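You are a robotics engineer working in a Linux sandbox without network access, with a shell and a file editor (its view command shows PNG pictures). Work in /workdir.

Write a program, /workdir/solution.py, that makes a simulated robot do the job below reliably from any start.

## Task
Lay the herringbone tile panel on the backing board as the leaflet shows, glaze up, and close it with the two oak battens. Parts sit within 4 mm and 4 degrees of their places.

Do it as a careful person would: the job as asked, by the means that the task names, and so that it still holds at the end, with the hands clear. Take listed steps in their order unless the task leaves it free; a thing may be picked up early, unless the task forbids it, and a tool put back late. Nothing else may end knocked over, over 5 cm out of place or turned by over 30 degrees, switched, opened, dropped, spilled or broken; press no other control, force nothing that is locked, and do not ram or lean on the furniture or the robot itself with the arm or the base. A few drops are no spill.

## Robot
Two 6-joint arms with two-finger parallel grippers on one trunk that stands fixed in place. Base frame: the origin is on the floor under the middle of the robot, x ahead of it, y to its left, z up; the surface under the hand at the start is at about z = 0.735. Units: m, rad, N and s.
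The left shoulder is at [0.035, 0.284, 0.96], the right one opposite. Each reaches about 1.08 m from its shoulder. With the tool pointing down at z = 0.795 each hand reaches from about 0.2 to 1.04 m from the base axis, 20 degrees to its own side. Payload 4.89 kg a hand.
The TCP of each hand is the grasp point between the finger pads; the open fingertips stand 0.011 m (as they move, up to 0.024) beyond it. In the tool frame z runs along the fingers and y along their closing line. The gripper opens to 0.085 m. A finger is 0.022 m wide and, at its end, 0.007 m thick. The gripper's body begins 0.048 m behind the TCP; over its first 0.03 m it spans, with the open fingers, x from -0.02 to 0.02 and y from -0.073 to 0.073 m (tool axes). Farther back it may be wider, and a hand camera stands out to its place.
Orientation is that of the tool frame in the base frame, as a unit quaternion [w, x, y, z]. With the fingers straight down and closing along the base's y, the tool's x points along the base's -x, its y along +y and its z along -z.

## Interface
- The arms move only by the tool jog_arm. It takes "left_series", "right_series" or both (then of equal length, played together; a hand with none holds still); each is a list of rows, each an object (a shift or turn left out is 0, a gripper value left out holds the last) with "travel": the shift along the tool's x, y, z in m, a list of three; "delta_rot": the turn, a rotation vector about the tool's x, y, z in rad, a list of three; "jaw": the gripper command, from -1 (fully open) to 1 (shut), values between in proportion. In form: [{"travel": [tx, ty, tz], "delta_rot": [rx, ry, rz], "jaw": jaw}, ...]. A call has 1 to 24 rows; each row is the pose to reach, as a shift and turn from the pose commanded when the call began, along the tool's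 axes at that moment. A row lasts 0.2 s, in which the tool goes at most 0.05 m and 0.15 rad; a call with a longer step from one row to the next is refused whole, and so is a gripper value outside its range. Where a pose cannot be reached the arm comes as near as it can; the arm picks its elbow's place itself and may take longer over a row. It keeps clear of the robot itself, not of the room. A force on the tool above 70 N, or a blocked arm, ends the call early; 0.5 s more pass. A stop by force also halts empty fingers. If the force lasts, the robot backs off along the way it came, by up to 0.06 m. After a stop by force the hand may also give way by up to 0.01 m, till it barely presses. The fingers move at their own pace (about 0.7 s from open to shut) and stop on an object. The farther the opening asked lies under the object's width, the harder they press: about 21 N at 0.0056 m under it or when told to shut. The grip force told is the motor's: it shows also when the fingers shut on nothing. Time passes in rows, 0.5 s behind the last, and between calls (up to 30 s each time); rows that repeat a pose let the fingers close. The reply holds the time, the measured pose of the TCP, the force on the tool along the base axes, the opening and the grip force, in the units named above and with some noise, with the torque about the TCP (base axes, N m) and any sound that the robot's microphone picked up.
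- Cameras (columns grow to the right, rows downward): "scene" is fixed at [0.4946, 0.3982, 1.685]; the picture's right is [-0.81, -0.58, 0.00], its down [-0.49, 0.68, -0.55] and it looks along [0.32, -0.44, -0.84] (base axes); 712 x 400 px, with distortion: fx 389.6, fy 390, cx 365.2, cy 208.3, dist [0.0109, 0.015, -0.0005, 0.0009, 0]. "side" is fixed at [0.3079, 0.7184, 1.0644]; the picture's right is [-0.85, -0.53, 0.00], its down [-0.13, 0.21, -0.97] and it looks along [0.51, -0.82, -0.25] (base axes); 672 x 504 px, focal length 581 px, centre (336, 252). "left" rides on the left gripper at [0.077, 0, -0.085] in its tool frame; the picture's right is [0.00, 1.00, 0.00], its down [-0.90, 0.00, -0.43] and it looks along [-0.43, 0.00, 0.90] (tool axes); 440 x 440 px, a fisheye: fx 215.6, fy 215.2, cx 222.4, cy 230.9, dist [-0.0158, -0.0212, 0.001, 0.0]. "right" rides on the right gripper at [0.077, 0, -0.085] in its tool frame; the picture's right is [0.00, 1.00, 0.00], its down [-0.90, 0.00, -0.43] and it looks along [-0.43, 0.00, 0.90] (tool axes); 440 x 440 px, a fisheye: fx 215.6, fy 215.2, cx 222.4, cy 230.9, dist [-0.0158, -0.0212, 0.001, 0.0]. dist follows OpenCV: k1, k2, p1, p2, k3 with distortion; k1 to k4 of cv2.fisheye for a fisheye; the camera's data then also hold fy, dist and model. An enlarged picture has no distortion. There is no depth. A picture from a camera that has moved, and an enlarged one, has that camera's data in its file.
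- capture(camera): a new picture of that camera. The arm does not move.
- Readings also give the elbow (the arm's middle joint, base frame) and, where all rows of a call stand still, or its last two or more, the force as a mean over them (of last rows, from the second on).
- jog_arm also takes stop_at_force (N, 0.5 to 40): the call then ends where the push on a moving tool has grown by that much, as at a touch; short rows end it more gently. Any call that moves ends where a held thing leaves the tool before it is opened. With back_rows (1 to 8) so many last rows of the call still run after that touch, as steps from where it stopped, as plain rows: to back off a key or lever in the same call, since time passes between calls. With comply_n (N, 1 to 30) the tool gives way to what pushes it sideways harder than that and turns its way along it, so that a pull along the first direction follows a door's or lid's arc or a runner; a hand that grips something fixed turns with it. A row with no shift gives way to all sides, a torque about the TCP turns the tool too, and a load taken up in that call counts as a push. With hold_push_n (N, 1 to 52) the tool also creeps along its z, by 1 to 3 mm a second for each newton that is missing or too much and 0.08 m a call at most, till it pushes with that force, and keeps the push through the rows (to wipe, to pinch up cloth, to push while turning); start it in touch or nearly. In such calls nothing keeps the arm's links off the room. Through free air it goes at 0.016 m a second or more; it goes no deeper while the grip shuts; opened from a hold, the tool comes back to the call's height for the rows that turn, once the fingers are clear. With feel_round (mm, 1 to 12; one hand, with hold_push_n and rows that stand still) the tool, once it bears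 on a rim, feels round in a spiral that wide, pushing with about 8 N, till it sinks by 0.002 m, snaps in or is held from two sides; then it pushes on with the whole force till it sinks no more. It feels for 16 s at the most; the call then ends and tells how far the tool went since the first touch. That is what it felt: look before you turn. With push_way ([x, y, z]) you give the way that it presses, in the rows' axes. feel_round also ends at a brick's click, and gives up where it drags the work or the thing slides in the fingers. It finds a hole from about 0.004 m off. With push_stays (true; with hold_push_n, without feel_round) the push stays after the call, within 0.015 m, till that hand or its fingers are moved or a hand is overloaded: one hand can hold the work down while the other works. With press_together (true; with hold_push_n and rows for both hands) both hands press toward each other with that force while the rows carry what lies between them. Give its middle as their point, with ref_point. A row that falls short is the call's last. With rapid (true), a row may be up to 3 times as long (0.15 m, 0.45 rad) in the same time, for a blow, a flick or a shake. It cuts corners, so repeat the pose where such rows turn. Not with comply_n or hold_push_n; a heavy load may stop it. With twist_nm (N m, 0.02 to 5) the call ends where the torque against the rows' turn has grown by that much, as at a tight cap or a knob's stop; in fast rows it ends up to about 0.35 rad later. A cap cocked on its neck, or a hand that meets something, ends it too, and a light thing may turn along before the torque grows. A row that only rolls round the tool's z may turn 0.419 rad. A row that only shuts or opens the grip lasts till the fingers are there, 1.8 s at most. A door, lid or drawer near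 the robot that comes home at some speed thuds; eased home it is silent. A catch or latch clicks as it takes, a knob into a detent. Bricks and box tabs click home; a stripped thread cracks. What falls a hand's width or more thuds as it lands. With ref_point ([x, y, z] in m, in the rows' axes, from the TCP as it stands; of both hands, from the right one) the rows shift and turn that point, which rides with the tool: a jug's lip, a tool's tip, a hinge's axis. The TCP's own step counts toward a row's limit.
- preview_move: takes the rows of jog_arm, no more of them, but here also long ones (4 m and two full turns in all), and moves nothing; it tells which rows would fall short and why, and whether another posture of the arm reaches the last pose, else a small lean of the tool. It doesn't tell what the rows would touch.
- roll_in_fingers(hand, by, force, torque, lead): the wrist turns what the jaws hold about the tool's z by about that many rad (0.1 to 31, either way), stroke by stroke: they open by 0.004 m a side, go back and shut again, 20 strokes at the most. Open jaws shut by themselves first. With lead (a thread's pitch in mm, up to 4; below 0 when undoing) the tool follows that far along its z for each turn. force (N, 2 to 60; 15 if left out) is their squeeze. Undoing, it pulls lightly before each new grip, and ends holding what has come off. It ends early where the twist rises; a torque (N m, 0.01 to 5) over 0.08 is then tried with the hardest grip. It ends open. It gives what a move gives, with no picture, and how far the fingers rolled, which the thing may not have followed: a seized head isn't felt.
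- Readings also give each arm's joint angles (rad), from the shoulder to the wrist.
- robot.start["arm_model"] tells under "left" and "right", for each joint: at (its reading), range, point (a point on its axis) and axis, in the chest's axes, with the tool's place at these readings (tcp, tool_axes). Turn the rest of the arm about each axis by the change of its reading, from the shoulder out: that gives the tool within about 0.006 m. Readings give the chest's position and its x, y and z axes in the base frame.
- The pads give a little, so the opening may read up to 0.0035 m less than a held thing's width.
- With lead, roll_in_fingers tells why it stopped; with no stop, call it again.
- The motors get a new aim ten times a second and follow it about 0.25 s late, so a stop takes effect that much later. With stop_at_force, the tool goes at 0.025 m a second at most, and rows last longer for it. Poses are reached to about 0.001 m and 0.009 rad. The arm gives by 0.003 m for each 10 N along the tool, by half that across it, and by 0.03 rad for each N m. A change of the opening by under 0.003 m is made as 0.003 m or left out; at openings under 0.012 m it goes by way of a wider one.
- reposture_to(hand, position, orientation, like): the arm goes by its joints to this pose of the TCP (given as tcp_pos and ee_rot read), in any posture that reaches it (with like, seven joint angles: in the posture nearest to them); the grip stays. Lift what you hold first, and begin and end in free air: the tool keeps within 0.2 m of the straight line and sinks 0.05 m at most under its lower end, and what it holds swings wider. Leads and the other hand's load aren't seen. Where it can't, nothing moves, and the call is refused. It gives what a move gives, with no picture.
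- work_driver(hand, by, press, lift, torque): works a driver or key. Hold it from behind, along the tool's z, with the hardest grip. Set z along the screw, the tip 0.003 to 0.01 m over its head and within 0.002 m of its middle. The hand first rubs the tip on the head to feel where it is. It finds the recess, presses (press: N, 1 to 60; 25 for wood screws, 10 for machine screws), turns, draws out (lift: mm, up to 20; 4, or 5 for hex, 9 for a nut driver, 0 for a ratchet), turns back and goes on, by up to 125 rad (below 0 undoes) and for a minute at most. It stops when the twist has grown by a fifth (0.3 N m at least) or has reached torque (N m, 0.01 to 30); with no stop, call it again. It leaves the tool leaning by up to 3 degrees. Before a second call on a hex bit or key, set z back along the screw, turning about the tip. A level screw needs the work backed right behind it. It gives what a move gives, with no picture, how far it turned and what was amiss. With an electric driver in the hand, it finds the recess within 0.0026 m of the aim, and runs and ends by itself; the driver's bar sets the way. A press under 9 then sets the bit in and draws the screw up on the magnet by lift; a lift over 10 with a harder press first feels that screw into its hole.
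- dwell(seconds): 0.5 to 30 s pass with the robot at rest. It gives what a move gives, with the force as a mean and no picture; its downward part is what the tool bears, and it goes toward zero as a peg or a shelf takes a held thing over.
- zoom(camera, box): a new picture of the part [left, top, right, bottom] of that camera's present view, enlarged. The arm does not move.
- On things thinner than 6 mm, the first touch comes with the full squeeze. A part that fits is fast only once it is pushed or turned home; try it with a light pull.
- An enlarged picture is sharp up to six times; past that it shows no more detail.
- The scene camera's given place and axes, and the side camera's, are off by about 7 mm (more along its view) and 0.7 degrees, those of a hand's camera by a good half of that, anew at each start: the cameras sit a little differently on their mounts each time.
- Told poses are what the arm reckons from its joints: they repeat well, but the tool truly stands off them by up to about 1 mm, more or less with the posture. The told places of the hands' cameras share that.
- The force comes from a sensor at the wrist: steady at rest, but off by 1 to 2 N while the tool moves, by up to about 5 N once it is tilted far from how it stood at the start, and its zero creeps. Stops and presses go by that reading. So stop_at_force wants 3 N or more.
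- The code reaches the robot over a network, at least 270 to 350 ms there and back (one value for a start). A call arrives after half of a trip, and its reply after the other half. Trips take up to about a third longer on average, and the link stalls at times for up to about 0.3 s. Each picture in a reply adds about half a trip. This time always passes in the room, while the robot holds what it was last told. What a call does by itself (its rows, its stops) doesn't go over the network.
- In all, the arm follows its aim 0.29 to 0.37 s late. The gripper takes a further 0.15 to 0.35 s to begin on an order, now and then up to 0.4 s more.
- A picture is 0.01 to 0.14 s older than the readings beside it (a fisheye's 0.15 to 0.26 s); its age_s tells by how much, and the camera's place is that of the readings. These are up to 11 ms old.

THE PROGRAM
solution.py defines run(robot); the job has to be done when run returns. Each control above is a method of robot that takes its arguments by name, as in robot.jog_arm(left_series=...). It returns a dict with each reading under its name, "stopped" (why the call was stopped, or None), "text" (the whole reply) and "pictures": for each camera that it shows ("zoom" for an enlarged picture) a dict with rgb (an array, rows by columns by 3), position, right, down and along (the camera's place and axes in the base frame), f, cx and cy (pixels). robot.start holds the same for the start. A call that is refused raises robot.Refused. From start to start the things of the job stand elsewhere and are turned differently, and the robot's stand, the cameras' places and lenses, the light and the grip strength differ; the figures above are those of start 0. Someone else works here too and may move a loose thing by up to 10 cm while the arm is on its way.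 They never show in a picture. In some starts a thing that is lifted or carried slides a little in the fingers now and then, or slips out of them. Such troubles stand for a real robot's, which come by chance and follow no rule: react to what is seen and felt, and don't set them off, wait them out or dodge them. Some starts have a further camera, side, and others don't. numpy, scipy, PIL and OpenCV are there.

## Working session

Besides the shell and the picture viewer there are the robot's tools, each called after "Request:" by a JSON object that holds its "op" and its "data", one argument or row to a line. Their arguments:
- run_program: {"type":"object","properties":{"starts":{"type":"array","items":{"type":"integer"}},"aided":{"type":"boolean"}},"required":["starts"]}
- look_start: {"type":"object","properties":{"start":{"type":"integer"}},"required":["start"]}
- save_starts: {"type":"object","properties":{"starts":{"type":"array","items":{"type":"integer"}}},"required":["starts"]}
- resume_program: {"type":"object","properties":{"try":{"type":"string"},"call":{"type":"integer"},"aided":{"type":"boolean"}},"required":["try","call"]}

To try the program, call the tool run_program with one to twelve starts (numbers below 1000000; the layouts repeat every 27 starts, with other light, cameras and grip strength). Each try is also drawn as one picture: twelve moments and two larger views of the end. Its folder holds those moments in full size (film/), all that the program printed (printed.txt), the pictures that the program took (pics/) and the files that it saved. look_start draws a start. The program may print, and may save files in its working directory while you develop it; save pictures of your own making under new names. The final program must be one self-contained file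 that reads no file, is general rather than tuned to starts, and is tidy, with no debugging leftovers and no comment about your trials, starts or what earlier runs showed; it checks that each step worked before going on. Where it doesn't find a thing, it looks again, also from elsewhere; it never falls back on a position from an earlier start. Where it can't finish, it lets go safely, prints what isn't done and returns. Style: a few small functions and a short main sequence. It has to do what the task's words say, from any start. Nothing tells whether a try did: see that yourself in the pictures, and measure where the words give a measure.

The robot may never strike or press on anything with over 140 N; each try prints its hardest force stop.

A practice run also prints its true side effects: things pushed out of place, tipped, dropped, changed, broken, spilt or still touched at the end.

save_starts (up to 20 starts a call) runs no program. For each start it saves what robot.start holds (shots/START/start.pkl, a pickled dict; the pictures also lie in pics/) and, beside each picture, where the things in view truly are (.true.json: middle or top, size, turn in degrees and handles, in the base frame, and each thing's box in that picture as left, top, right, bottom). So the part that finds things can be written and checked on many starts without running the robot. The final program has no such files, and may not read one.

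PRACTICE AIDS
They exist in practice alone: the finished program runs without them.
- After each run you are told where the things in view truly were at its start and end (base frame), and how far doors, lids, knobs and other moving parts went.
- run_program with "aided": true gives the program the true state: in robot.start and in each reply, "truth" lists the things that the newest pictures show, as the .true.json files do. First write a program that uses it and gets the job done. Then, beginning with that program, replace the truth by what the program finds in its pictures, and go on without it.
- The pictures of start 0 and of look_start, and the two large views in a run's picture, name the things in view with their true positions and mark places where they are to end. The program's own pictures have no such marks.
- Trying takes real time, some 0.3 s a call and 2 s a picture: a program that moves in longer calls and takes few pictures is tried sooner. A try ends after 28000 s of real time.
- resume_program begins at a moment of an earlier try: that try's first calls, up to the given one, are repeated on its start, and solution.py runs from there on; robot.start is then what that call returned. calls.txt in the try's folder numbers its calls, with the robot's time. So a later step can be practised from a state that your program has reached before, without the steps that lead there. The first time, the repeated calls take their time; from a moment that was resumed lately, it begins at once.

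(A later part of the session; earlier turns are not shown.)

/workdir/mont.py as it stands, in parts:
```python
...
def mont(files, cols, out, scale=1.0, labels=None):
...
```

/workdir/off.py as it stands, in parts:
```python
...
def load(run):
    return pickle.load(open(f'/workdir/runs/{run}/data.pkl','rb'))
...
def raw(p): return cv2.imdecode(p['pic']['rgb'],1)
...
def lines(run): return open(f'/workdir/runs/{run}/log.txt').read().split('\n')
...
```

```bash
cd /workdir && awk '/PLACE 17/{p=1} p' runs/014_start102/log.txt | grep -v "  pic" | awk '!/ mv / || /touch|STOP/' | cut -c1-175 | head -120
```

```text
1952.7 c1078 PLACE 17 ('oak', 20)
1952.7 c1078 PEG right ('oak', 20) [  625.3  -150.2 -1458.2]
1956.9 c1080 found ('oak', 20) [ 1.  -0.7]
1971.3 c1086 hole [[ 2.9 -0.6]]
1971.3 c1086 held [ 0.6 -1.1  0.8] rise -6.4 pitch 0.013 [0.8 1.  0.7]
1971.3 c1086 board [ 851.1 -143.6    3.1] [0.  0.1 0.5 0.1]
1977.3 c1088    mv r [ 850.8 -292.9  773. ] err [ 0.4 -0.   5.  -0.9 -0.8 -1.2] yaw 0.00 lean 0.00 gap None 0.0189 f [0.2, 0.2, 2.6] q3 1.11 touch
1979.2 c1089    mv r [ 851.1 -292.9  772.9] err [0.3 0.  4.9 0.  0.  2. ] yaw -0.00 lean 0.00 gap None 0.0189 f [0.7, -0.3, 2.2] q3 1.11 touch
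1981.6 c1092 hole [[1.2 1.3]]
1981.6 c1092 held [-0.3 -1.2  5.2] rise -4.3 pitch 0.055 [0.8 1.  0.7]
1981.6 c1092 board [ 851.2 -141.5    2.6] [0.  0.  0.6 0.1]
1987.5 c1094    mv r [ 850.5 -292.2  775.8] err [-0.4 -0.4  7.8  1.   2.4  1.2] yaw -0.00 lean 0.00 gap None 0.0189 f [1.2, -0.4, 1.5] q3 1.11 touch
1989.2 c1095    mv r [ 850.5 -292.2  775.8] err [ 0.   0.   7.8  0.   0.  -0. ] yaw -0.00 lean 0.01 gap None 0.0189 f [1.0, -0.4, 1.7] q3 1.11 touch
1991.6 c1098 hole [[1.7 0.5]]
1991.6 c1098 held [-0.7 -0.9  2. ] rise -7.1 pitch 0.008 [0.8 1.  0.8]
1991.6 c1098 board [ 851.2 -139.     3.3] [0.  0.  0.6 0.1]
1997.5 c1100    mv r [ 853.1 -288.   775.9] err [ 0.6  0.   7.9  2.7 -0.8 -1.2] yaw 0.01 lean 0.00 gap None 0.0189 f [1.3, -0.2, 1.4] q3 1.10 touch
1999.2 c1101    mv r [ 852.8 -287.8  775.9] err [-0.3  0.2  7.9  0.   0.   0. ] yaw 0.01 lean 0.00 gap None 0.0189 f [1.0, -0.3, 1.7] q3 1.10 touch
2001.7 c1104 hole [[1.5 0.3]]
2001.7 c1104 held [-1.  -1.5  1.6] rise -7.1 pitch 0.012 [0.8 1.  0.8]
2001.7 c1104 board [ 851.1 -139.2    2.6] [0.  0.  0.5 0.1]
2007.5 c1106    mv r [ 850.1 -289.3  775.9] err [-0.3  0.2  7.9 -0.4 -0.8 -1.2] yaw 0.00 lean 0.00 gap None 0.0189 f [1.0, 0.2, 1.3] q3 1.11 touch
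2009.3 c1107    mv r [ 850.2 -289.3  775.9] err [ 0.1  0.   7.9  0.   0.  -0. ] yaw 0.00 lean 0.00 gap None 0.0189 f [1.1, 0.3, 1.5] q3 1.11 touch
2010.5 c1108 MISHAP the batten does not go onto its pegs
2010.5 c1108 ASIDE right ('oak', 20)
2011.9 c1110 hole []
2011.9 c1110 held [-2.4 -1.3  1. ] rise -6.2 pitch 0.006 [0.7 0.  0.8]
2024.6 c1116 find_board [1047.8 -183.6  621.4] [0.2 0.1 0.1 0. ] 0.09205693123673182
2027.8 c1118 find_board [ 850.8 -145.9    4.8] [0.7 0.9 1.  1. ] 0.10441633700109967
2030.9 c1120 PEG right ('oak', 20) [ 847.9 -345.5  -14.8]
2033.7 c1122 found ('oak', 20) [ 0.2 -0.3]
2046.2 c1128 hole [[ 2.7 -0.7]]
2046.2 c1128 held [ 2.9 -1.4  4.2] rise -8.0 pitch 0.036 [0.8 1.  0.8]
2046.2 c1128 board [ 851.4 -145.6    3.9] [0.  0.  0.6 0.1]
2052.4 c1130    mv r [ 848.4 -295.   773.3] err [-0.3  0.2  5.3  0.9  0.  -1.2] yaw 0.00 lean 0.00 gap None 0.0189 f [0.2, 0.0, 1.4] q3 1.13 touch
2054.2 c1131    mv r [ 848.5 -295.   773.3] err [ 0.1  0.   5.3  0.   0.  -0. ] yaw 0.00 lean 0.00 gap None 0.0189 f [0.3, 0.1, 1.1] q3 1.13 touch
2056.7 c1134 hole [[ 3.2 -0.2]]
2056.7 c1134 held [ 3.1 -1.1  2.9] rise -7.1 pitch 0.015 [0.7 1.  0.7]
2056.7 c1134 board [ 851.  -144.8    5.1] [0.  0.1 0.6 0.1]
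2062.7 c1136    mv r [ 847.8 -294.9  773.1] err [ 0.3 -0.1  5.1 -2.1  0.  -1.2] yaw 0.00 lean 0.00 gap None 0.0189 f [0.8, 0.0, 0.6] q3 1.13 touch
2064.6 c1137    mv r [ 847.9 -294.8  773.1] err [ 0.1  0.1  5.1  0.   0.  -0. ] yaw 0.00 lean 0.00 gap None 0.0189 f [0.9, -0.2, 0.3] q3 1.13 touch
2067.0 c1140 hole [[2.2 0.6]]
2067.0 c1140 held [ 2.6 -1.7  1.1] rise -2.3 pitch -0.007 [0.8 1.  0.6]
2067.0 c1140 board [ 851.1 -145.     4.9] [0.  0.1 0.6 0.1]
2073.1 c1142    mv r [ 849.3 -293.4  773.2] err [-0.1 -0.3  5.2 -0.7  0.  -0. ] yaw 0.00 lean 0.00 gap None 0.0189 f [0.5, -0.3, 1.3] q3 1.12 touch
2074.9 c1143    mv r [ 849.4 -293.4  773.1] err [ 0.1  0.   5.1  0.   0.  -0. ] yaw 0.00 lean 0.00 gap None 0.0189 f [0.7, -0.2, 0.8] q3 1.12 touch
2077.3 c1146 hole [[ 3.2 -0.3]]
2077.3 c1146 held [ 2.8 -1.2  0. ] rise -7.5 pitch 0.022 [0.7 1.  0.7]
2077.3 c1146 board [ 851.2 -143.3    3.4] [0.  0.1 0.6 0.1]
2085.7 c1150 MISHAP the batten does not go onto its pegs
2085.7 c1150 ASIDE right ('oak', 20)
2087.1 c1152 hole []
2087.1 c1152 held [-0.6 -1.1  0.8] rise -6.3 pitch 0.003 [0.7 0.  0.7]
2099.6 c1158 find_board [ 851.2 -145.1    3.7] [0.7 0.8 0.9 0.9] 0.09203962321006921
2103.1 c1160 PEG right ('oak', 20) [ 849.7 -346.    -4.7]
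2105.8 c1162 found ('oak', 20) [1.8 0.3]
2118.1 c1168 hole [[ 3.  -0.7]]
2118.1 c1168 held [ 0.6 -1.4 -0.1] rise -6.1 pitch -0.009 [0.8 1.  0.7]
2118.1 c1168 board [ 851.4 -144.8    3.6] [0.  0.1 0.6 0.1]
2124.1 c1170    mv r [ 850.6 -294.   773.3] err [-0.4  0.2  5.3  0.1 -0.8  4.4] yaw 0.00 lean 0.00 gap None 0.0189 f [1.3, -0.1, 1.0] q3 1.11 touch
2125.8 c1171    mv r [ 850.5 -294.   773.3] err [-0.1  0.   5.3  0.   0.  -2. ] yaw 0.00 lean 0.00 gap None 0.0189 f [0.2, 0.2, 2.3] q3 1.11 touch
2128.2 c1174 hole [[1.2 1.1]]
2128.2 c1174 held [ 0.1 -1.4  4.2] rise -5.8 pitch 0.045 [0.8 1.  0.8]
2128.2 c1174 board [ 851.3 -143.7    3.4] [0.  0.1 0.6 0.1]
2134.1 c1176    mv r [ 850.5 -293.5  773.4] err [-0.   0.1  5.4  1.9 -0.8 -1.2] yaw 0.00 lean 0.00 gap None 0.0189 f [0.2, 0.4, 1.5] q3 1.11 touch
2136.0 c1177    mv r [ 850.7 -293.5  773.4] err [0.2 0.  5.4 0.  0.  0. ] yaw 0.00 lean 0.00 gap None 0.0189 f [0.3, 0.5, 1.9] q3 1.11 touch
2138.4 c1180 hole [[0.  1.4]]
2138.4 c1180 held [-0.6 -1.4  5.1] rise -4.1 pitch 0.062 [0.8 1.  0.8]
2138.4 c1180 board [ 851.2 -142.9    2.3] [0.  0.1 0.6 0.1]
2144.2 c1182    mv r [ 852.6 -291.3  776.1] err [ 0.   0.2  8.1 -0.4  1.6  0.4] yaw -0.00 lean 0.00 gap None 0.0189 f [1.0, 0.7, 1.6] q3 1.10 touch
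2145.9 c1183    mv r [ 852.6 -291.3  776.1] err [0.  0.  8.1 0.  0.  0. ] yaw -0.00 lean 0.00 gap None 0.0189 f [1.4, 0.7, 1.4] q3 1.10 touch
2148.3 c1186 hole [[1.3 1.5]]
2148.3 c1186 held [ 0.3 -1.3  5.3] rise -4.1 pitch 0.058 [0.8 1.  0.8]
2148.3 c1186 board [ 851.6 -141.5    2.5] [0.  0.  0.6 0.1]
2154.1 c1188    mv r [ 850.2 -292.2  776.2] err [ 0.6 -0.3  8.2 -1.3 -0.8  0.8] yaw -0.00 lean 0.00 gap None 0.0189 f [1.4, 0.1, 1.9] q3 1.11 touch
2155.9 c1189    mv r [ 850.3 -292.1  776.2] err [0.1 0.1 8.2 0.  0.  0. ] yaw -0.01 lean 0.00 gap None 0.0189 f [1.0, 0.0, 1.7] q3 1.11 touch
2157.1 c1190 MISHAP the batten does not go onto its pegs
2157.1 c1190 ASIDE right ('oak', 20)
2158.5 c1192 hole []
2158.5 c1192 held [-2.3 -0.8  2.6] rise -6.6 pitch 0.007 [0.7 0.  0.7]
2172.1 c1199 find_board [1040.1 -174.4  586.4] [0.1 0.1 0.  0.1] 0.10681995644962931
2175.6 c1201 find_board [ 851.1 -146.1    2.9] [0.4 0.9 1.  1. ] 0.09361158112305722
2178.6 c1203 PEG right ('oak', 20) [ 847.3 -347.     2.2]
2181.7 c1205 found ('oak', 20) [-0.1  0.5]
2194.1 c1211 hole [[ 3.2 -0.8]]
2194.1 c1211 held [ 2.1 -1.2 -0.3] rise -7.1 pitch 0.013 [0.7 1.  0.7]
2194.1 c1211 board [ 851.2 -144.1    3.6] [0.  0.1 0.6 0.1]
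2200.1 c1213    mv r [ 848.8 -293.4  773.5] err [-0.2 -0.1  5.5 -0.8 -0.8 -2. ] yaw 0.00 lean 0.00 gap None 0.0189 f [1.0, 0.3, 0.2] q3 1.12 touch
2202.0 c1214    mv r [ 848.9 -293.4  773.4] err [0.1 0.  5.4 0.  0.  0. ] yaw 0.00 lean 0.00 gap None 0.0189 f [0.7, 0.3, 1.2] q3 1.12 touch
2204.3 c1217 hole [[2.6 0.3]]
2204.3 c1217 held [ 2.  -1.6  3.6] rise -4.7 pitch 0.028 [0.8 1.  0.7]
2204.3 c1217 board [ 851.3 -143.9    3.5] [0.  0.1 0.6 0.1]
2210.4 c1219    mv r [ 848.8 -293.4  773.5] err [-0.1  0.2  5.5 -1.2  0.8 -4.4] yaw 0.00 lean 0.00 gap None 0.0189 f [-0.1, 0.6, 2.4] q3 1.12 touch
2212.2 c1220    mv r [ 849.  -293.4  773.5] err [0.2 0.  5.5 0.  0.  0. ] yaw 0.00 lean 0.00 gap None 0.0189 f [-0.2, 0.5, 2.7] q3 1.12 touch
2214.7 c1223 hole [[2.5 0.7]]
2214.7 c1223 held [ 1.2 -1.3  0.6] rise -8.1 pitch 0.019 [0.8 1.  0.6]
2214.7 c1223 board [ 851.2 -145.2    5.1] [0.  0.1 0.6 0.1]
2228.5 c1229    mv r [ 798.  -295.7  766.9] err [-0.5 -0.2  7.9  0.6  0.8  0.4] yaw 0.01 lean 0.00 gap None 0.0 f [1.3, -0.1, 2.5] q3 1.34 touch
2228.5 c1229 PRESSED True -0.1
2235.4 c1232    mv r [ 905.9 -294.9  767. ] err [ 0.6 -0.2  8.  -2.   0.  -3.6] yaw 0.01 lean 0.00 gap None 0.0 f [0.2, 0.5, 4.0] q3 0.83 touch
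2235.4 c1232 PRESSED True 0.0
2238.2 c1235 board [ 851.  -145.7    3.4] [0.3 0.7 0.9 1. ] part moved [ 0.2 -1.1 -5. ] [0.4 0.8 1.  1. ] ['oak']
2238.2 c1235 OFF ('oak', 20) [ 0.7 -0.6 -3.3] 
2238.2 c1235 PLACE 18 ('oak', 30)
2238.2 c1235 PEG right ('oak', 30) [  686.8  -174.  -1563.2]
2242.4 c1237 found ('oak', 30) [ 0.  -0.4]
2254.8 c1243 hole [[-2.9  0.4]]
2254.8 c1243 held [-2.8 -0.6 -7.7] rise -0.8 pitch -0.061 [0.6 1.  0.5]
2254.8 c1243 board [ 853.9 -145.5    2.3] [0.4 0.3 0.1 0. ]
2260.5 c1245    mv r [ 744.1 -159.8  776.2] err [ 0.1 -0.4  8.2 -0.6  1.4 -0.3] yaw -1.56 lean 0.00 gap None 0.0189 f [0.8, 1.2, 2.1] q3 1.40 touch
2262.2 c1246    mv r [ 744.2 -159.7  776.2] err [0.1 0.1 8.2 0.  0.  0. ] yaw -1.56 lean 0.00 gap None 0.0189 f [1.1, 1.3, 1.7] q3 1.40 touch
2264.6 c1249 hole [[-2.5  0.2]]
2264.6 c1249 held [-2.6 -0.1 -1.1] rise -6.6 pitch 0.004 [0.6 1.  0.6]
2264.6 c1249 board [ 853.6 -145.3    2.3] [0.4 0.3 0.  0. ]
2270.5 c1251    mv r [ 742.2 -159.7  773. ] err [-0.2 -0.2  5.  -1.4  0.   1.1] yaw -1.57 lean 0.00 gap None 0.0189 f [0.7, 0.3, 2.1] q3 1.41 touch
2272.3 c1252    mv r [ 742.2 -159.7  773. ] err [0. 0. 5. 0. 0. 0.] yaw -1.57 lean 0.00 gap None 0.0189 f [1.0, 0.3, 1.9] q3 1.41 touch
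2274.8 c1255 hole [[-2.5  0.3]]
2274.8 c1255 held [-2.6 -0.4  2. ] rise -7.0 pitch 0.003 [0.6 1.  0.6]
2274.8 c1255 board [ 853.3 -145.2    4.7] [0.3 0.3 0.  0. ]
2280.5 c1257    mv r [ 744.1 -158.5  776.1] err [ 0.2  0.   8.1  0.9  0.  -2.8] yaw -1.57 lean 0.00 gap None 0.0189 f [0.1, 0.1, 1.5] q3 1.40 touch
```

```bash
cd /workdir && awk '/PLACE 17/{p=1} p' runs/014_start101/log.txt | grep -v "  pic" | cut -c1-175 | head -70; grep "OFF\|PLACE" runs/014_start102/log.txt | awk '/PLACE/{print prev} {prev=$0}' | cut -c1-100; grep calibrated runs/014*/log.txt
```

```text
1563.7 c781 PLACE 17 ('oak', 20)
1563.7 c781 PEG right ('oak', 20) [  632.6     2.2 -1599.3]
1567.0 c782    mv r [632.4   1.9 862.8] err [-0.2 -0.3 -0.2 -2.6  0.  -0. ] yaw 1.54 lean 0.00 gap 0.085 0.0852 f [0.9, 0.1, -0.3] q3 1.41 
1567.0 c783 found ('oak', 20) [-0.2  1.8]
1570.5 c784    mv r [632.1   3.6 787.2] err [-0.3 -0.3  0.2 -0.8 -1.4  1.4] yaw 1.55 lean 0.00 gap 0.036 0.036 f [0.5, 0.4, 0.3] q3 1.47 
1575.2 c785    mv r [632.5   4.1 744. ] err [ 0.3  0.4  0.  -0.3 -0.6  0.6] yaw 1.55 lean 0.00 gap None 0.036 f [0.8, 0.2, 0.1] q3 1.49 
1577.0 c786    mv r [632.5   4.1 744.1] err [ 0.3  0.4  0.1 -0.3 -0.6  0.6] yaw 1.55 lean 0.00 gap 0 0.0188 f [0.8, 0.0, 0.2] q3 1.49 
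1578.5 c787    mv r [632.5   4.1 804.4] err [ 0.3  0.4  0.4 -0.3 -0.6  0.6] yaw 1.55 lean 0.00 gap None 0.0188 f [0.7, 0.1, -1.0] q3 1.46 
1582.0 c788    mv r [ 848.9 -194.6  803.2] err [ 0.7  0.9 -0.8  5.7 -0.   2. ] yaw 0.00 lean 0.00 gap None 0.0188 f [0.4, 0.3, -0.7] q3 1.00 
1582.0 c789 hole [[ 0.6 -0.9]]
1582.0 c789 held [-1.7 -0.6 -1.6] rise -6.0 pitch 0.016 [0.8 1.  0.8]
1582.0 c789 board [849.2 -44.5   1.4] [0.  0.  0.5 0.1]
1584.0 c790    mv r [ 850.9 -194.1  804.5] err [ 0.4  0.4  0.5  5.   0.  -0. ] yaw 0.00 lean 0.00 gap None 0.0188 f [0.7, 0.3, -0.7] q3 0.98 
1588.1 c791    mv r [ 851.4 -194.5  768.6] err [ 0.7 -0.3  0.6 -2.  -2.  -2. ] yaw 0.01 lean 0.00 gap None 0.0188 f [1.4, -0.7, 0.3] q3 1.01 
1589.7 c792    mv r [ 850.9 -193.8  767.7] err [ 0.2  0.4 -0.3 -2.  -2.  -2. ] yaw 0.01 lean 0.00 gap 0.025 0.0244 f [0.7, 0.1, -0.4] q3 1.01 
1591.0 c793    mv r [ 850.7 -193.7  786.6] err [-0.   0.5 -0.4 -2.  -2.  -2. ] yaw 0.01 lean 0.00 gap None 0.0244 f [0.9, -0.1, -0.4] q3 1.00 
1592.4 c794    mv r [ 795.2 -194.7  791.9] err [-0.4  0.4 -0.1 -2.  -2.  -4. ] yaw 0.01 lean 0.00 gap 0 0.0 f [0.9, 0.1, -0.5] q3 1.25 
1596.5 c795    mv r [ 795.9 -195.   767. ] err [ 0.5 -0.1  8.  -0.8 -0.8  2.4] yaw 0.00 lean 0.00 gap None 0.0 f [0.7, 0.2, 0.6] q3 1.25 touch
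1596.5 c795 PRESSED True 0.0
1597.7 c796    mv r [ 795.7 -194.8  785.8] err [-0.2  0.2 -1.2  0.   0.  -2. ] yaw 0.00 lean 0.00 gap None 0.0 f [0.5, 0.3, -0.6] q3 1.25 
1599.3 c797    mv r [ 902.  -194.5  791.9] err [-0.   0.4 -0.1  0.  -2.  -0. ] yaw 0.00 lean 0.00 gap 0 0.0 f [0.6, 0.3, -0.6] q3 0.70 
1603.5 c798    mv r [ 901.8 -194.9  766.9] err [-0.2 -0.2  7.9  0.  -0.8 -2. ] yaw 0.00 lean 0.00 gap None 0.0 f [0.7, 0.1, 1.4] q3 0.72 touch
1603.5 c798 PRESSED True -0.1
1604.7 c799    mv r [ 901.5 -194.9  786.2] err [-0.3  0.  -0.8  0.   0.   0. ] yaw 0.00 lean 0.00 gap None 0.0 f [0.4, 0.0, -0.7] q3 0.71 
1606.5 c800    mv r [ 848.7 -195.5  862.7] err [-0.1 -0.4 -0.3  1.2  6.2 -1.1] yaw 0.28 lean 0.00 gap 0.085 0.0852 f [0.6, 0.2, -0.7] q3 0.94 
1606.5 c801 board [849.4 -44.5   1.5] [0.3 0.1 0.9 1. ] part moved [ 1.8 -0.2 -1.7] [1.  0.8 1.  1. ] ['oak']
1606.5 c801 OFF ('oak', 20) [ 1.  -0.8 -1.9] 
1606.5 c801 PLACE 18 ('oak', 30)
1606.5 c801 PEG right ('oak', 30) [  675.4   -73.8 -1582. ]
1610.1 c802    mv r [675.4 -73.3 863.3] err [-0.   0.5  0.3 -1.5  1.4  4.2] yaw 1.56 lean 0.00 gap 0.085 0.0852 f [1.1, -0.2, -0.5] q3 1.43 
1610.1 c803 found ('oak', 30) [-0.7  0.8]
1613.5 c804    mv r [674.6 -73.3 787. ] err [-0.2 -0.3  0.  -2.8 -2.9 -2.8] yaw 1.55 lean 0.00 gap 0.036 0.0364 f [0.8, 0.3, 0.1] q3 1.49 
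1618.2 c805    mv r [675.5 -73.2 743.9] err [ 0.8 -0.  -0.1 -1.1 -1.1 -1.1] yaw 1.55 lean 0.00 gap None 0.0364 f [0.6, 0.2, -0.1] q3 1.51 
1619.8 c806    mv r [675.5 -73.2 743.9] err [ 0.8 -0.  -0.1 -1.1 -1.1 -1.1] yaw 1.55 lean 0.00 gap 0 0.0188 f [0.5, -0.2, -0.1] q3 1.51 
1621.3 c807    mv r [674.6 -73.3 804. ] err [-0.1 -0.1  0.  -1.1 -1.1 -1.1] yaw 1.55 lean 0.00 gap None 0.0188 f [0.7, -0.1, -1.2] q3 1.48 
1622.8 c808    mv r [738.9 -54.6 803.5] err [ 0.1  0.7 -0.5  4.2  4.2 -1.4] yaw 1.57 lean 0.00 gap None 0.0188 f [0.2, -0.1, -1.2] q3 1.23 
1622.8 c809 hole [[-3.8  0.3]]
1622.8 c809 held [-3.9  1.6 10.3] rise -1.1 pitch -0.055 [0.5 1.  0.6]
1622.8 c809 board [849.7 -44.   -1. ] [0.2 0.  0.  0.1]
1624.6 c810    mv r [741.2 -50.8 804.2] err [ 0.5 -0.2  0.2 -0.  -2.8  0. ] yaw 1.56 lean 0.00 gap None 0.0188 f [0.5, -0.1, -1.1] q3 1.21 
1628.8 c811    mv r [741.6 -50.3 774.5] err [ 0.6  0.4  6.5 -0.   5.9 -1.4] yaw 1.56 lean 0.00 gap None 0.0188 f [0.2, -0.9, 1.4] q3 1.23 touch
1630.6 c812    mv r [741.6 -50.1 774.3] err [-0.1  0.2  6.3  0.   0.   2.8] yaw 1.56 lean 0.00 gap None 0.0188 f [0.4, -0.6, 0.9] q3 1.23 touch
1631.9 c813    mv r [741.2 -50.3 803.8] err [-0.4 -0.2 -0.2  0.   0.   0. ] yaw 1.56 lean 0.00 gap None 0.0188 f [0.7, 0.2, -1.1] q3 1.21 
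1633.1 c814    mv r [737.9 -55.7 804. ] err [-0.5 -0.6  0.  -1.8 -5.7  2.8] yaw 1.57 lean 0.00 gap None 0.0188 f [0.6, 0.1, -0.7] q3 1.23 
1633.1 c815 hole [[-2.9 -0.1]]
1633.1 c815 held [-3.2  1.7  9. ] rise -0.0 pitch -0.044 [0.5 1.  0.6]
1633.1 c815 board [852.1 -47.2   0.9] [0.1 0.  0.1 0.1]
1635.0 c816    mv r [742.6 -55.5 803.4] err [-0.1 -0.2 -0.6 -0.3 -0.  -2.8] yaw 1.56 lean 0.00 gap None 0.0188 f [0.3, 0.1, -0.7] q3 1.22 
1639.0 c817    mv r [742.9 -55.2 775.7] err [ 0.3  0.3  7.7  1.3 -7.1 -2.5] yaw 1.56 lean 0.00 gap None 0.0188 f [0.5, 0.5, 1.0] q3 1.23 touch
1640.9 c818    mv r [742.9 -55.1 775.7] err [ 0.   0.   7.7  0.   1.4 -4.2] yaw 1.56 lean 0.01 gap None 0.0188 f [1.0, 0.3, 0.6] q3 1.24 touch
1642.1 c819    mv r [742.4 -56.  803.8] err [-0.5 -0.8 -0.2  0.   2.9  8.5] yaw 1.56 lean 0.01 gap None 0.0188 f [0.4, 0.5, -0.9] q3 1.21 
1643.4 c820    mv r [741.8 -58.  803.6] err [-0.3 -0.8 -0.4  2.   7.1  7.1] yaw 1.57 lean 0.00 gap None 0.0188 f [0.3, -0.1, -1.0] q3 1.22 
1643.4 c821 hole [[-3.3  0.3]]
1643.4 c821 held [-3.2  0.4 -0.9] rise -5.3 pitch -0.012 [0.6 1.  0.6]
1643.4 c821 board [849.6 -47.1   0.5] [0.2 0.  0.1 0.1]
1645.4 c822    mv r [739.7 -54.5 804.4] err [-0.4 -0.5  0.4  0.1 -4.2  1.4] yaw 1.57 lean 0.00 gap None 0.0188 f [0.7, 0.2, -1.3] q3 1.22 
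1649.4 c823    mv r [740.3 -54.  768.1] err [0.5 0.3 0.1 0.  2.5 2. ] yaw 1.57 lean 0.00 gap None 0.0188 f [0.3, 0.1, -0.8] q3 1.24 
1651.4 c824    mv r [740.3 -54.  768.2] err [0.5 0.3 0.2 0.  2.5 2. ] yaw 1.57 lean 0.00 gap 0.025 0.0248 f [0.3, 0.4, -0.1] q3 1.24 
1652.7 c825    mv r [739.9 -54.2 786.3] err [ 0.1  0.1 -0.7  0.   2.5  2. ] yaw 1.57 lean 0.00 gap None 0.0248 f [0.6, 0.0, -0.5] q3 1.23 
1654.5 c826    mv r [ 739.6 -137.4  791.4] err [ 0.  -0.4 -0.6 -1.4  0.   2.8] yaw 1.57 lean 0.00 gap 0 0.0 f [0.9, 0.4, -0.1] q3 1.38 
1658.6 c827    mv r [ 740.  -137.2  766.8] err [ 0.4  0.   7.8  0.9 -0.   1.1] yaw 1.57 lean 0.00 gap None 0.0 f [0.2, -0.1, 0.8] q3 1.39 touch
1658.6 c827 PRESSED True -0.2
1659.8 c828    mv r [ 739.5 -136.9  786.6] err [-0.5  0.3 -0.4  0.   0.   0. ] yaw 1.57 lean 0.00 gap None 0.0 f [0.5, 0.3, -0.4] q3 1.38 
1661.7 c829    mv r [738.9  23.2 791.8] err [-0.6  0.5 -0.2  0.  -1.4  4.2] yaw 1.57 lean 0.00 gap 0 0.0 f [0.2, -0.1, -0.2] q3 1.05 
1665.9 c830    mv r [739.5  23.3 766.9] err [ 0.3  0.3  7.9 -1.4  3.7 -2.5] yaw 1.57 lean 0.00 gap None 0.0 f [-0.1, 0.0, 1.1] q3 1.07 touch
1665.9 c830 PRESSED True -0.1
1667.2 c831    mv r [739.2  23.3 786.4] err [-0.3  0.  -0.6  0.   0.  -0. ] yaw 1.57 lean 0.00 gap None 0.0 f [0.6, 0.1, -0.2] q3 1.06 
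1669.8 c832    mv r [739.2 -57.  862.4] err [-0.4  0.1 -0.6  0.5  3.4 -5.3] yaw 0.49 lean 0.00 gap 0.085 0.0852 f [0.5, 0.6, -0.4] q3 1.18 
1669.8 c833 board [850.3 -42.8   1.4] [0.5 0.6 1.  0. ] part moved [ 0.   3.5 -0. ] [0.2 1.  1.  0.6] ['oak']
1669.8 c833 OFF ('oak', 30) [-0.7 -0.6 -1. ] 

 180.7 c75 OFF ('cream', 4) [-0.1 -0.1 -0.4] truth-seen [0.5 2. ] tilt 0
 235.3 c103 OFF ('green', 12) [0.3 0.9 1.6] truth-seen [0.6 1.1] tilt 0
 306.0 c140 OFF ('green', 12) [0.1 0.2 5.9] truth-seen [-0.2  0.5] tilt 0
 374.6 c176 OFF ('green', 8) [ 0.2  0.1 -4. ] truth-seen [-1.2  0.8] tilt 0
 422.3 c200 OFF ('green', 4) [ 1.9  0.5 -5.4] truth-seen [-0.1  1.1] tilt 0
 482.5 c231 OFF ('cream', 4) [ 1.3 -0.5 -0.8] truth-seen [-0.4  0.8] tilt 0
 526.3 c253 OFF ('cream', 8) [2.  0.7 2.9] truth-seen [0. 1.] tilt 0
 587.2 c288 OFF ('cream', 12) [1.8 0.4 8.9] truth-seen [-0.1  1.7] tilt 0
1022.6 c562 OFF ('cream', 12) [  0.8  -0.  -14.5] truth-seen [-0.6  1.5] tilt 0
1413.3 c807 OFF ('cream', 12) [ -0.    0.3 -14.6] truth-seen [-0.1  1.3] tilt 0
1566.5 c888 OFF ('cream', 8) [ 0.4 -0.7 -1.8] truth-seen [0.4 1.5] tilt 0
1627.8 c919 OFF ('cream', 4) [ 0.3  0.2 -0.1] truth-seen [0.3 1.5] tilt 0
1727.8 c965 OFF ('green', 4) [ 1.4  1.7 12.1] 
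1768.4 c986 OFF ('green', 8) [  1.2   1.5 -16.3] truth-seen [-0.5  1.1] tilt 0
1812.0 c1008 OFF ('green', 12) [  0.9   1.5 -12.2] truth-seen [-0.3  1.2] tilt 0
1896.8 c1047 OFF ('green', 12) [1.  0.4 5.7] truth-seen [0.1 0.5] tilt 0
1952.7 c1078 OFF ('cream', 4) [2.  1.1 1.1] truth-seen [-0.1  1.8] tilt 0
2238.2 c1235 OFF ('oak', 20) [ 0.7 -0.6 -3.3] 
runs/014_start100/log.txt:  36.1 c23 calibrated right [ 3.6  2.9 -3.9  1.7  0.3 -9.3] [849.2 -44.8   0.9]
runs/014_start100/log.txt:  96.4 c44 calibrated left [ 1.4 -3.2 -3.4  3.4 -2.5 -2.9] [849.5 -45.5   1.2]
runs/014_start101/log.txt:  47.1 c28 calibrated right [ 3.2  1.6 11.1 -3.3 -1.5  0.9] [848.  -44.2   1.1]
runs/014_start101/log.txt: 108.4 c50 calibrated left [-0.9 -2.8  8.7 -8.6 -1.3  3.1] [850.2 -45.1  -0.4]
runs/014_start102/log.txt:  38.8 c23 calibrated right [-0.4  0.5  0.9 -4.3  1.3  1.4] [ 850.  -146.3    2.7]
runs/014_start102/log.txt:  99.3 c45 calibrated left [3.  2.1 2.1 3.4 1.8 3.2] [ 850.4 -145.3   -2.7]
runs/014_start103/log.txt:  37.9 c23 calibrated right [-0.7  0.  -3.7 -1.6  6.9  2.9] [849.4 -95.3   2.2]
runs/014_start103/log.txt:  98.2 c45 calibrated left [ 0.9 -1.5 -3.7 -3.5  4.4  1.9] [848.9 -93.9  -0.3]
```

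```bash
cd /workdir && awk '$2=="c1319"{p=1} p' runs/014_start102/log.txt | cut -c1-175 | head -32; grep -B8 -A22 "slipped" runs/014_start102/log.txt | head -34 | cut -c1-175; grep "gap 0 0.03" runs/014_start10[23]/log.txt | sed 's/.*gap 0 //' | cut -c1-6 | sort | uniq -c; cat mont.py
```

```text
2394.9 c1319    mv r [ 742.9 -139.1  902.8] err [ 0.4 -0.6 -0.2 -2.7  0.8 -3.9] yaw 0.39 lean 0.00 gap 0.085 0.0851 f [0.9, 0.0, 0.4] q3 1.26 
2394.9 c1320    pic 249
2394.9 c1320 PEG right ('oak', 30) [  687.9  -128.  -1554.7]
2400.1 c1321    mv r [ 687.8 -128.5  862.7] err [-0.  -0.5 -0.3  0.9 -4.2 -1.5] yaw -1.55 lean 0.00 gap 0.085 0.0851 f [0.8, 0.0, 0.3] q3 1.48 
2400.1 c1322    pic 250
2400.1 c1322 found ('oak', 30) [ 0.1 -0.4]
2403.3 c1323    mv r [ 687.8 -128.2  787.3] err [-0.2  0.3  0.3  0.5  1.4  4.3] yaw -1.55 lean 0.00 gap 0.036 0.0363 f [0.3, 0.1, 0.6] q3 1.54 
2407.9 c1324    mv r [ 687.8 -128.3  744.1] err [-0.1  0.   0.1  0.2  0.5  1.7] yaw -1.55 lean 0.00 gap None 0.0363 f [0.3, 0.5, 0.6] q3 1.56 
2409.7 c1325    mv r [ 687.7 -128.3  744.2] err [-0.2  0.   0.2  0.2  0.5  1.7] yaw -1.55 lean 0.00 gap 0 0.0189 f [0.2, 0.4, 0.7] q3 1.56 
2411.1 c1326    mv r [ 687.6 -128.4  803.3] err [-0.3 -0.2 -0.7  0.2  2.   0.3] yaw -1.55 lean 0.00 gap None 0.0 f [0.8, 0.2, 0.5] q3 1.53 STOP stopped in row 2 (right hand): 
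2411.1 c1326 MISHAP the part slipped out of the fingers
2414.5 c1327    mv r [ 850.6 -147.8  932.7] err [-0.1 -0.2 -0.3  4.  -0.   4. ] yaw 0.00 lean 0.00 gap 0.085 0.0851 f [0.8, 0.2, -0.3] q3 0.72 
2414.5 c1328    pic 251
2414.5 c1328 find_board [927.4 -27.7 672.2] [0.1 0.  0.1 0.1] 0.09560025028012863
2418.1 c1329    mv r [ 810.3 -287.5  933. ] err [-0.5  0.1  0.   2.  -0.   2. ] yaw 0.00 lean 0.00 gap 0.085 0.0851 f [1.0, 0.7, 0.1] q3 1.12 
2418.1 c1330    pic 252
2418.1 c1330 find_board [ 850.9 -146.1    3. ] [0.3 0.9 1.  1. ] 0.10379482568609988
2422.2 c1331    mv r [ 687.7 -127.7  903.1] err [ 0.1  0.7  0.1 -3.6  0.4 -2. ] yaw 0.43 lean 0.00 gap 0.085 0.0851 f [1.0, 0.2, 0.5] q3 1.44 
2422.2 c1332    pic 253
2428.3 c1333    mv r [ 688.8 -128.1  903.2] err [ 1.2  0.4  0.2  2.4  1.5 -1.4] yaw 1.63 lean 0.00 gap 0.085 0.0851 f [1.1, -0.2, 0.7] q3 1.44 
2428.3 c1334    pic 254
2436.0 c1335    mv r [ 687.9 -128.2  902.9] err [ 0.3  0.3 -0.1 -3.7 -2.6 -1.1] yaw -0.77 lean 0.00 gap 0.085 0.0851 f [0.7, -0.1, 0.6] q3 1.44 
2436.0 c1336    pic 255
2436.0 c1336 SEARCH ('oak', 30) 0
2441.7 c1337    mv r [ 790.8 -196.8  912.9] err [-0.1 -0.7 -0.1 -4.   0.   4. ] yaw 0.00 lean 0.00 gap 0.085 0.0851 f [1.1, 0.7, 0.2] q3 1.14 
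2441.7 c1338    pic 256
2443.8 c1339    mv r [ 680.4 -226.7  912.4] err [-0.5 -0.6 -0.6  6.   2.  -4. ] yaw 0.00 lean 0.00 gap 0.085 0.0851 f [0.9, 0.1, 0.6] q3 1.57 
2443.8 c1340    pic 257
2446.8 c1341    mv r [ 721.  -476.4  912.7] err [ 0.1 -0.3 -0.3  6.   2.   0. ] yaw 0.00 lean 0.00 gap 0.085 0.0851 f [1.3, 0.8, 0.2] q3 1.52 
2446.8 c1342    pic 258
2449.2 c1343    mv r [ 880.6 -476.3  913.8] err [-0.3 -0.2  0.8 -4.  -4.  -2. ] yaw 0.00 lean 0.00 gap 0.085 0.0851 f [0.8, 0.3, 0.8] q3 0.85 
2449.2 c1344    pic 259
1417.5 c808    mv r [ 499.  -478.6  950.5] err [-1.   1.4  0.5 -2.  -6.  -4. ] yaw 0.00 lean 0.00 gap None 0.0851 f [0.3, 0.4, 0.5] q3 2.09 
1421.2 c809    mv l [844.7 145.8 833.6] err [-0.5 -0.8  0.6  2.4  2.   1.9] yaw -0.05 lean 0.00 gap 0.085 0.0851 f [0.4, 0.2, 0.8] q3 0.91 
1421.2 c810    pic 154
1421.2 c810 found ('cream', 8) [-0.4  0.1]
1424.3 c811    mv l [844.9 146.4 787.8] err [ 0.3 -0.2  0.8  2.8  2.  -2. ] yaw -0.05 lean 0.00 gap 0.0552 0.0552 f [0.6, 0.1, 0.7] q3 0.95 
1429.5 c812    mv l [845.  146.3 737.2] err [ 0.2 -0.2  0.2  1.1  0.8 -0.8] yaw -0.05 lean 0.00 gap None 0.0552 f [0.3, -0.2, 1.1] q3 0.98 
1431.9 c813    mv l [844.9 146.4 737.3] err [ 0.1 -0.1  0.3 -0.9  0.8  1.2] yaw -0.05 lean 0.00 gap 0 0.0391 f [0.2, 0.0, 1.2] q3 0.98 
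1433.5 c814    mv l [844.9 146.1 787.7] err [ 0.1 -0.5  0.7 -0.9 -7.2 -0.6] yaw -0.05 lean 0.00 gap None 0.0288 f [-0.1, 0.1, 0.6] q3 0.95 STOP stopped in row 2 (left hand): t
1433.5 c814 MISHAP the part slipped out of the fingers
1434.7 c815    mv l [844.9 146.2 806.9] err [-0.   0.2 -0.1  0.  -2.   0. ] yaw -0.05 lean 0.01 gap None 0.0 f [0.4, 0.8, -0.3] q3 0.94 
1436.3 c816    mv l [844.6 146.4 902.8] err [-0.4  0.3 -0.2 -1.7  2.3  1.6] yaw -0.34 lean 0.00 gap 0.085 0.0849 f [0.0, 0.3, 0.1] q3 0.81 
1436.3 c817    pic 155
1436.3 c817 CARRY left ('cream', 8) [ 845.   147.5 3073.5] -> [749.1 145.7   0. ] 0.735
1439.2 c818    mv l [845.5 146.9 833.5] err [ 0.6 -0.7  0.5  0.  -2.1 -1.9] yaw -0.07 lean 0.00 gap 0.085 0.0849 f [0.0, 0.0, 0.9] q3 0.91 
1439.2 c819    pic 156
1439.2 c819 found ('cream', 8) [0.2 0. ]
1442.3 c820    mv l [845.  147.4 787.1] err [-0.2 -0.2  0.1  0.6 -2.1 -1.9] yaw -0.07 lean 0.00 gap 0.0552 0.0547 f [-0.1, 0.1, 0.7] q3 0.96 
1447.5 c821    mv l [845.3 147.6 737.3] err [ 0.2  0.1  0.3  0.2 -0.8 -0.8] yaw -0.07 lean 0.00 gap None 0.0547 f [0.3, 0.3, 1.0] q3 0.98 
1450.0 c822    mv l [845.2 147.5 737.3] err [ 0.1  0.   0.3  0.2 -0.8 -0.8] yaw -0.07 lean 0.00 gap 0 0.0391 f [-1.2, 1.3, 4.9] q3 0.98 
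1451.4 c823    mv l [845.1 147.5 786.7] err [ 0.   0.  -0.3  0.2 -0.8 -0.8] yaw -0.07 lean 0.00 gap None 0.0391 f [0.4, 0.1, -0.8] q3 0.95 
1453.2 c824    mv l [748.7 145.8 786.9] err [-0.5  0.1 -0.1  0.   4.   6. ] yaw -0.00 lean 0.00 gap None 0.0391 f [0.7, 0.0, -1.2] q3 1.35 
1453.2 c825    pic 157
1453.2 c825 held [0.1 0.2 2.9] rise -1.9 pitch 0.031 [0.9 1.  1. ]
1454.9 c826    mv l [749.  145.9 787.4] err [ 0.   0.4  0.4  2.9 -2.  -2. ] yaw -0.00 lean 0.00 gap None 0.0391 f [0.4, 0.2, -1.0] q3 1.36 
1460.3 c827    mv l [749.2 145.6 737. ] err [ 0.2 -0.1  0.9  1.2 -0.8 -0.8] yaw -0.00 lean 0.00 gap None 0.0391 f [-0.6, 0.3, 1.2] q3 1.38 touch
1461.9 c828    mv l [749.1 145.6 737. ] err [-0.1  0.   0.   0.   0.   0. ] yaw -0.00 lean 0.00 gap 0.0442 0.0444 f [0.1, 0.4, 1.1] q3 1.38 
1463.3 c829    mv l [748.8 145.6 787.3] err [-0.4  0.   0.3  0.   0.   0. ] yaw -0.00 lean 0.00 gap None 0.0444 f [0.6, 0.4, 0.1] q3 1.36 
1463.3 c829 CARRY right ('cream', 8) [749.1 145.7   0. ] -> [ 906.3 -239.6    2.5] 0.749
1464.8 c830    mv l [749.1 145.3 827.2] err [-0.1 -0.3  0.2  0.   0.   0. ] yaw -0.00 lean 0.00 gap None 0.0444 f [0.2, 0.0, 0.5] q3 1.33 
1468.1 c831    mv l [500.4 480.4 950.3] err [ 0.4  0.4  0.3 -0.  -2.  -4. ] yaw 0.00 lean 0.00 gap None 0.0444 f [0.5, 0.4, 0.0] q3 2.09 
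1472.7 c832    mv r [748.3 145.7 831. ] err [-0.9  0.  -2.  -2.  -8.   2. ] yaw 0.00 lean 0.00 gap 0.085 0.0851 f [0.2, 0.3, 0.8] q3 0.47 
--
2394.9 c1320 PEG right ('oak', 30) [  687.9  -128.  -1554.7]
2400.1 c1321    mv r [ 687.8 -128.5  862.7] err [-0.  -0.5 -0.3  0.9 -4.2 -1.5] yaw -1.55 lean 0.00 gap 0.085 0.0851 f [0.8, 0.0, 0.3] q3 1.48 
     19 0.0391
     14 0.0392
      2 0.0396
      4 0.0397
import sys, cv2, numpy as np
def mont(files, cols, out, scale=1.0, labels=None):
    ims=[cv2.imread(f) if isinstance(f,str) else f for f in files]
    h=max(i.shape[0] for i in ims if i is not None); w=max(i.shape[1] for i in ims if i is not None)
    rows=(len(ims)+cols-1)//cols
    M=np.zeros((rows*h,cols*w,3),np.uint8)
    for k,i in enumerate(ims):
        if i is None: continue
        if i.ndim==2: i=cv2.cvtColor(i,cv2.COLOR_GRAY2BGR)
        i=i.copy()
        if labels: cv2.putText(i,str(labels[k]),(5,20),0,0.6,(0,255,255),2)
        M[k//cols*h:k//cols*h+i.shape[0],k%cols*w:k%cols*w+i.shape[1]]=i
    if scale!=1: M=cv2.resize(M,None,fx=scale,fy=scale,interpolation=cv2.INTER_AREA if scale<1 else cv2.INTER_CUBIC)
    cv2.imwrite(out,M)
def scatter(x,y,c,title='',W=700,H=520):
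    x,y=np.array(x,float),np.array(y,float); im=np.full((H,W,3),255,np.uint8)
    fx=lambda v:int(50+(v-x.min())/(np.ptp(x)+1e-9)*(W-70)); fy=lambda v:int(H-30-(v-y.min())/(np.ptp(y)+1e-9)*(H-60))
    for v in np.linspace(x.min(),x.max(),8): cv2.line(im,(fx(v),20),(fx(v),H-25),(225,)*3); cv2.putText(im,'%.2f'%v,(fx(v)-18,H-8),0,.42,(0,0,0))
    for v in np.linspace(y.min(),y.max(),8): cv2.line(im,(45,fy(v)),(W,fy(v)),(225,)*3); cv2.putText(im,'%.2f'%v,(0,fy(v)+4),0,.42,(0,0,0))
    for a,b,k in zip(x,y,c): cv2.circle(im,(fx(a),fy(b)),2,k,-1)
    cv2.putText(im,title,(60,14),0,.5,(0,0,0)); return im
```

```bash
cd /workdir && python -c "
from off import *
D=load('014_start102'); P=D['pics']
mont([raw(P[i]) for i in (250,251,253,254,255,257)],3,'v/a.png',labels=[250,251,253,254,255,257])
"; cat runs/014_start102/printed.txt; grep -i "leaves\|slip" runs/014_start102/calls.txt | head
```

```text
Not done, as a part was not found. Still to lay: oak 30 cm
Counter({' the tile does not slide home': 7, ' the batten does not go onto its pegs': 5, ' the part or the board is not where it should be': 2, ' the part slipped out of the fingers': 2, ' the fingers met something': 1, ' the part is not where it was': 1})
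```

View /workdir/v/a.png

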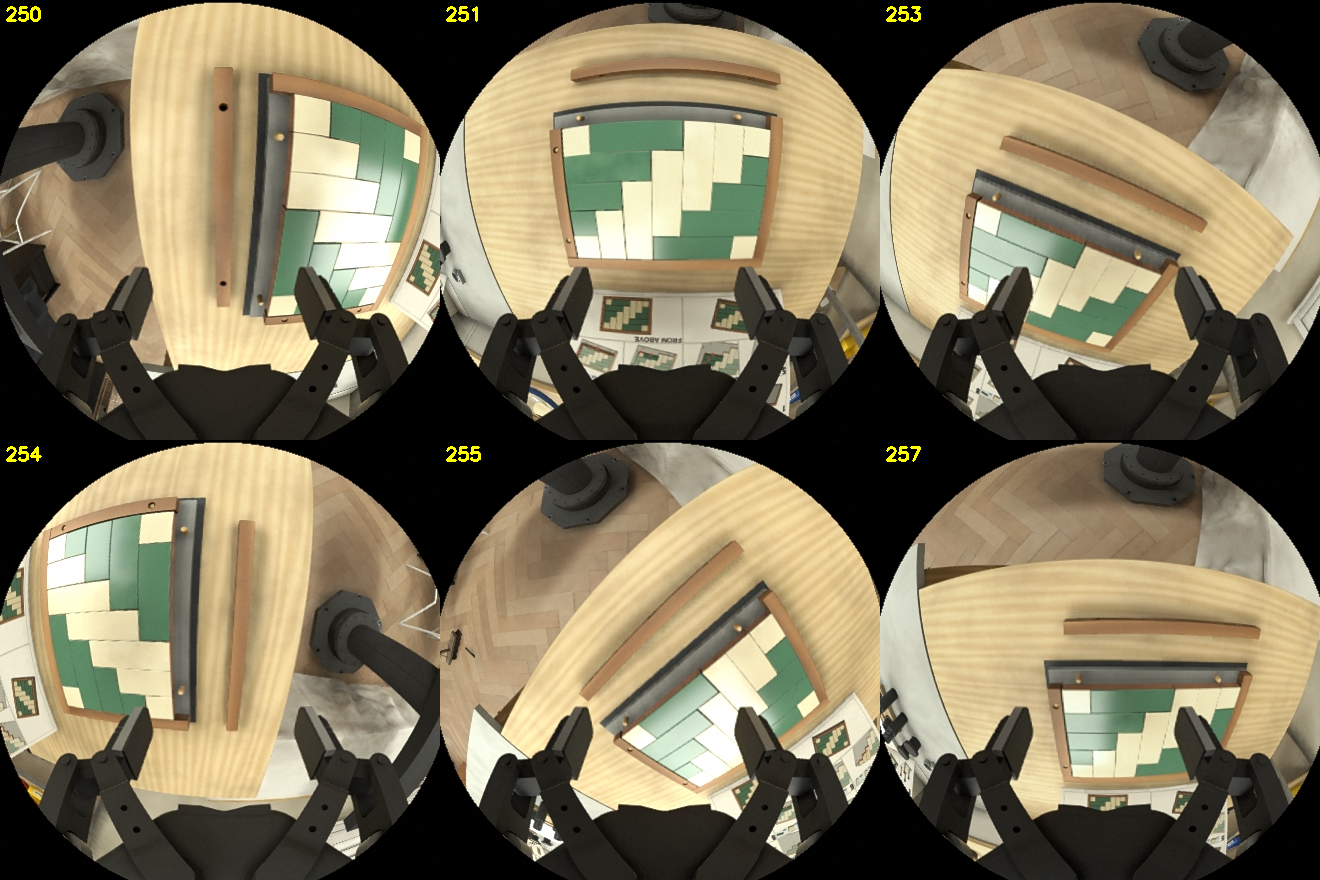

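```bash
cd /workdir && cat > t14.py <<'E'
from off import *
import re
ims=[];lab=[]
for run in ('014_start100','014_start101','014_start102','014_start103'):
    D=load(run); P=D['pics']; L=lines(run); n=None; k=0
    for l in L:
        if '   pic' in l: n=int(l.split()[-1])
        if 'CARRY' in l or 'DRAG' in l or 'PEG' in l: last=l
        if 'MISHAP' in l and ('not where' in l or 'met some' in l or 'did not get' in l):
            k+=1
            if run.endswith('100') and k>2: continue
            print(run,n,l[:70],'|',last[12:90])
            ims.append(raw(P[n])); lab.append(run[-3:]+' %d'%n)
mont(ims,4,'v/a.png',labels=lab,scale=.85)
E
python t14.py
```

```text
014_start100 28  242.5 c104 MISHAP the part or the board is not where it should be | ARRY right ('green', 12) [ 638.9 -442.8  880.4] -> [ 870.7  -19.4 1570. ] 0.74
014_start100 70  667.6 c327 MISHAP the part is not where it was | DRAG left ('cream', 12) [1083.3  250.9 1179.7]
014_start101 21  139.3 c55 MISHAP the part is not where it was | ARRY right ('cream', 4) [ 822.4 -246.6  144.5] -> [ 684.   109.  1570.8] 0.735
014_start101 24  157.8 c64 MISHAP the fingers met something | ARRY right ('cream', 4) [ 822.4 -246.4  145.8] -> [ 684.   109.  1570.8] 0.735
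014_start101 100  985.4 c497 MISHAP the part is not where it was | DRAG right ('cream', 8) [ 992.7 -380.7 1317. ]
014_start101 102  990.5 c501 MISHAP the part is not where it was | DRAG right ('cream', 8) [ 992.5 -380.6 1317.4]
014_start102 29  247.6 c108 MISHAP the fingers met something | CARRY right ('green', 12) [ 666.1  204.8 3086.7] -> [ 876.1  -71.1 1572.8] 0.7
014_start102 111 1065.6 c584 MISHAP the part or the board is not where it should be | CARRY right ('cream', 12) [ 690.6 -368.    14.3] -> [ 886.  -199.4    3.6] 0.7
014_start102 115 1085.2 c597 MISHAP the part or the board is not where it should be | CARRY right ('cream', 12) [ 690.6 -368.    14.3] -> [ 886.  -199.4    3.6] 0.7
014_start102 274 2569.1 c1381 MISHAP the part is not where it was |  CARRY right ('oak', 30) [  737.7  -146.  -1524.7] -> [ 689.1 -144.3 1570.8] 0
014_start103 45  424.4 c195 MISHAP the fingers did not get the part | CARRY right ('cream', 8) [ 827.1 -312.7   -4.1] -> [785.5 -29.1   1.6] 0.749
014_start103 52  487.7 c226 MISHAP the part is not where it was | CARRY right ('cream', 12) [689.  187.6  -0.7] -> [804.2 -67.3   1.3] 0.749
```

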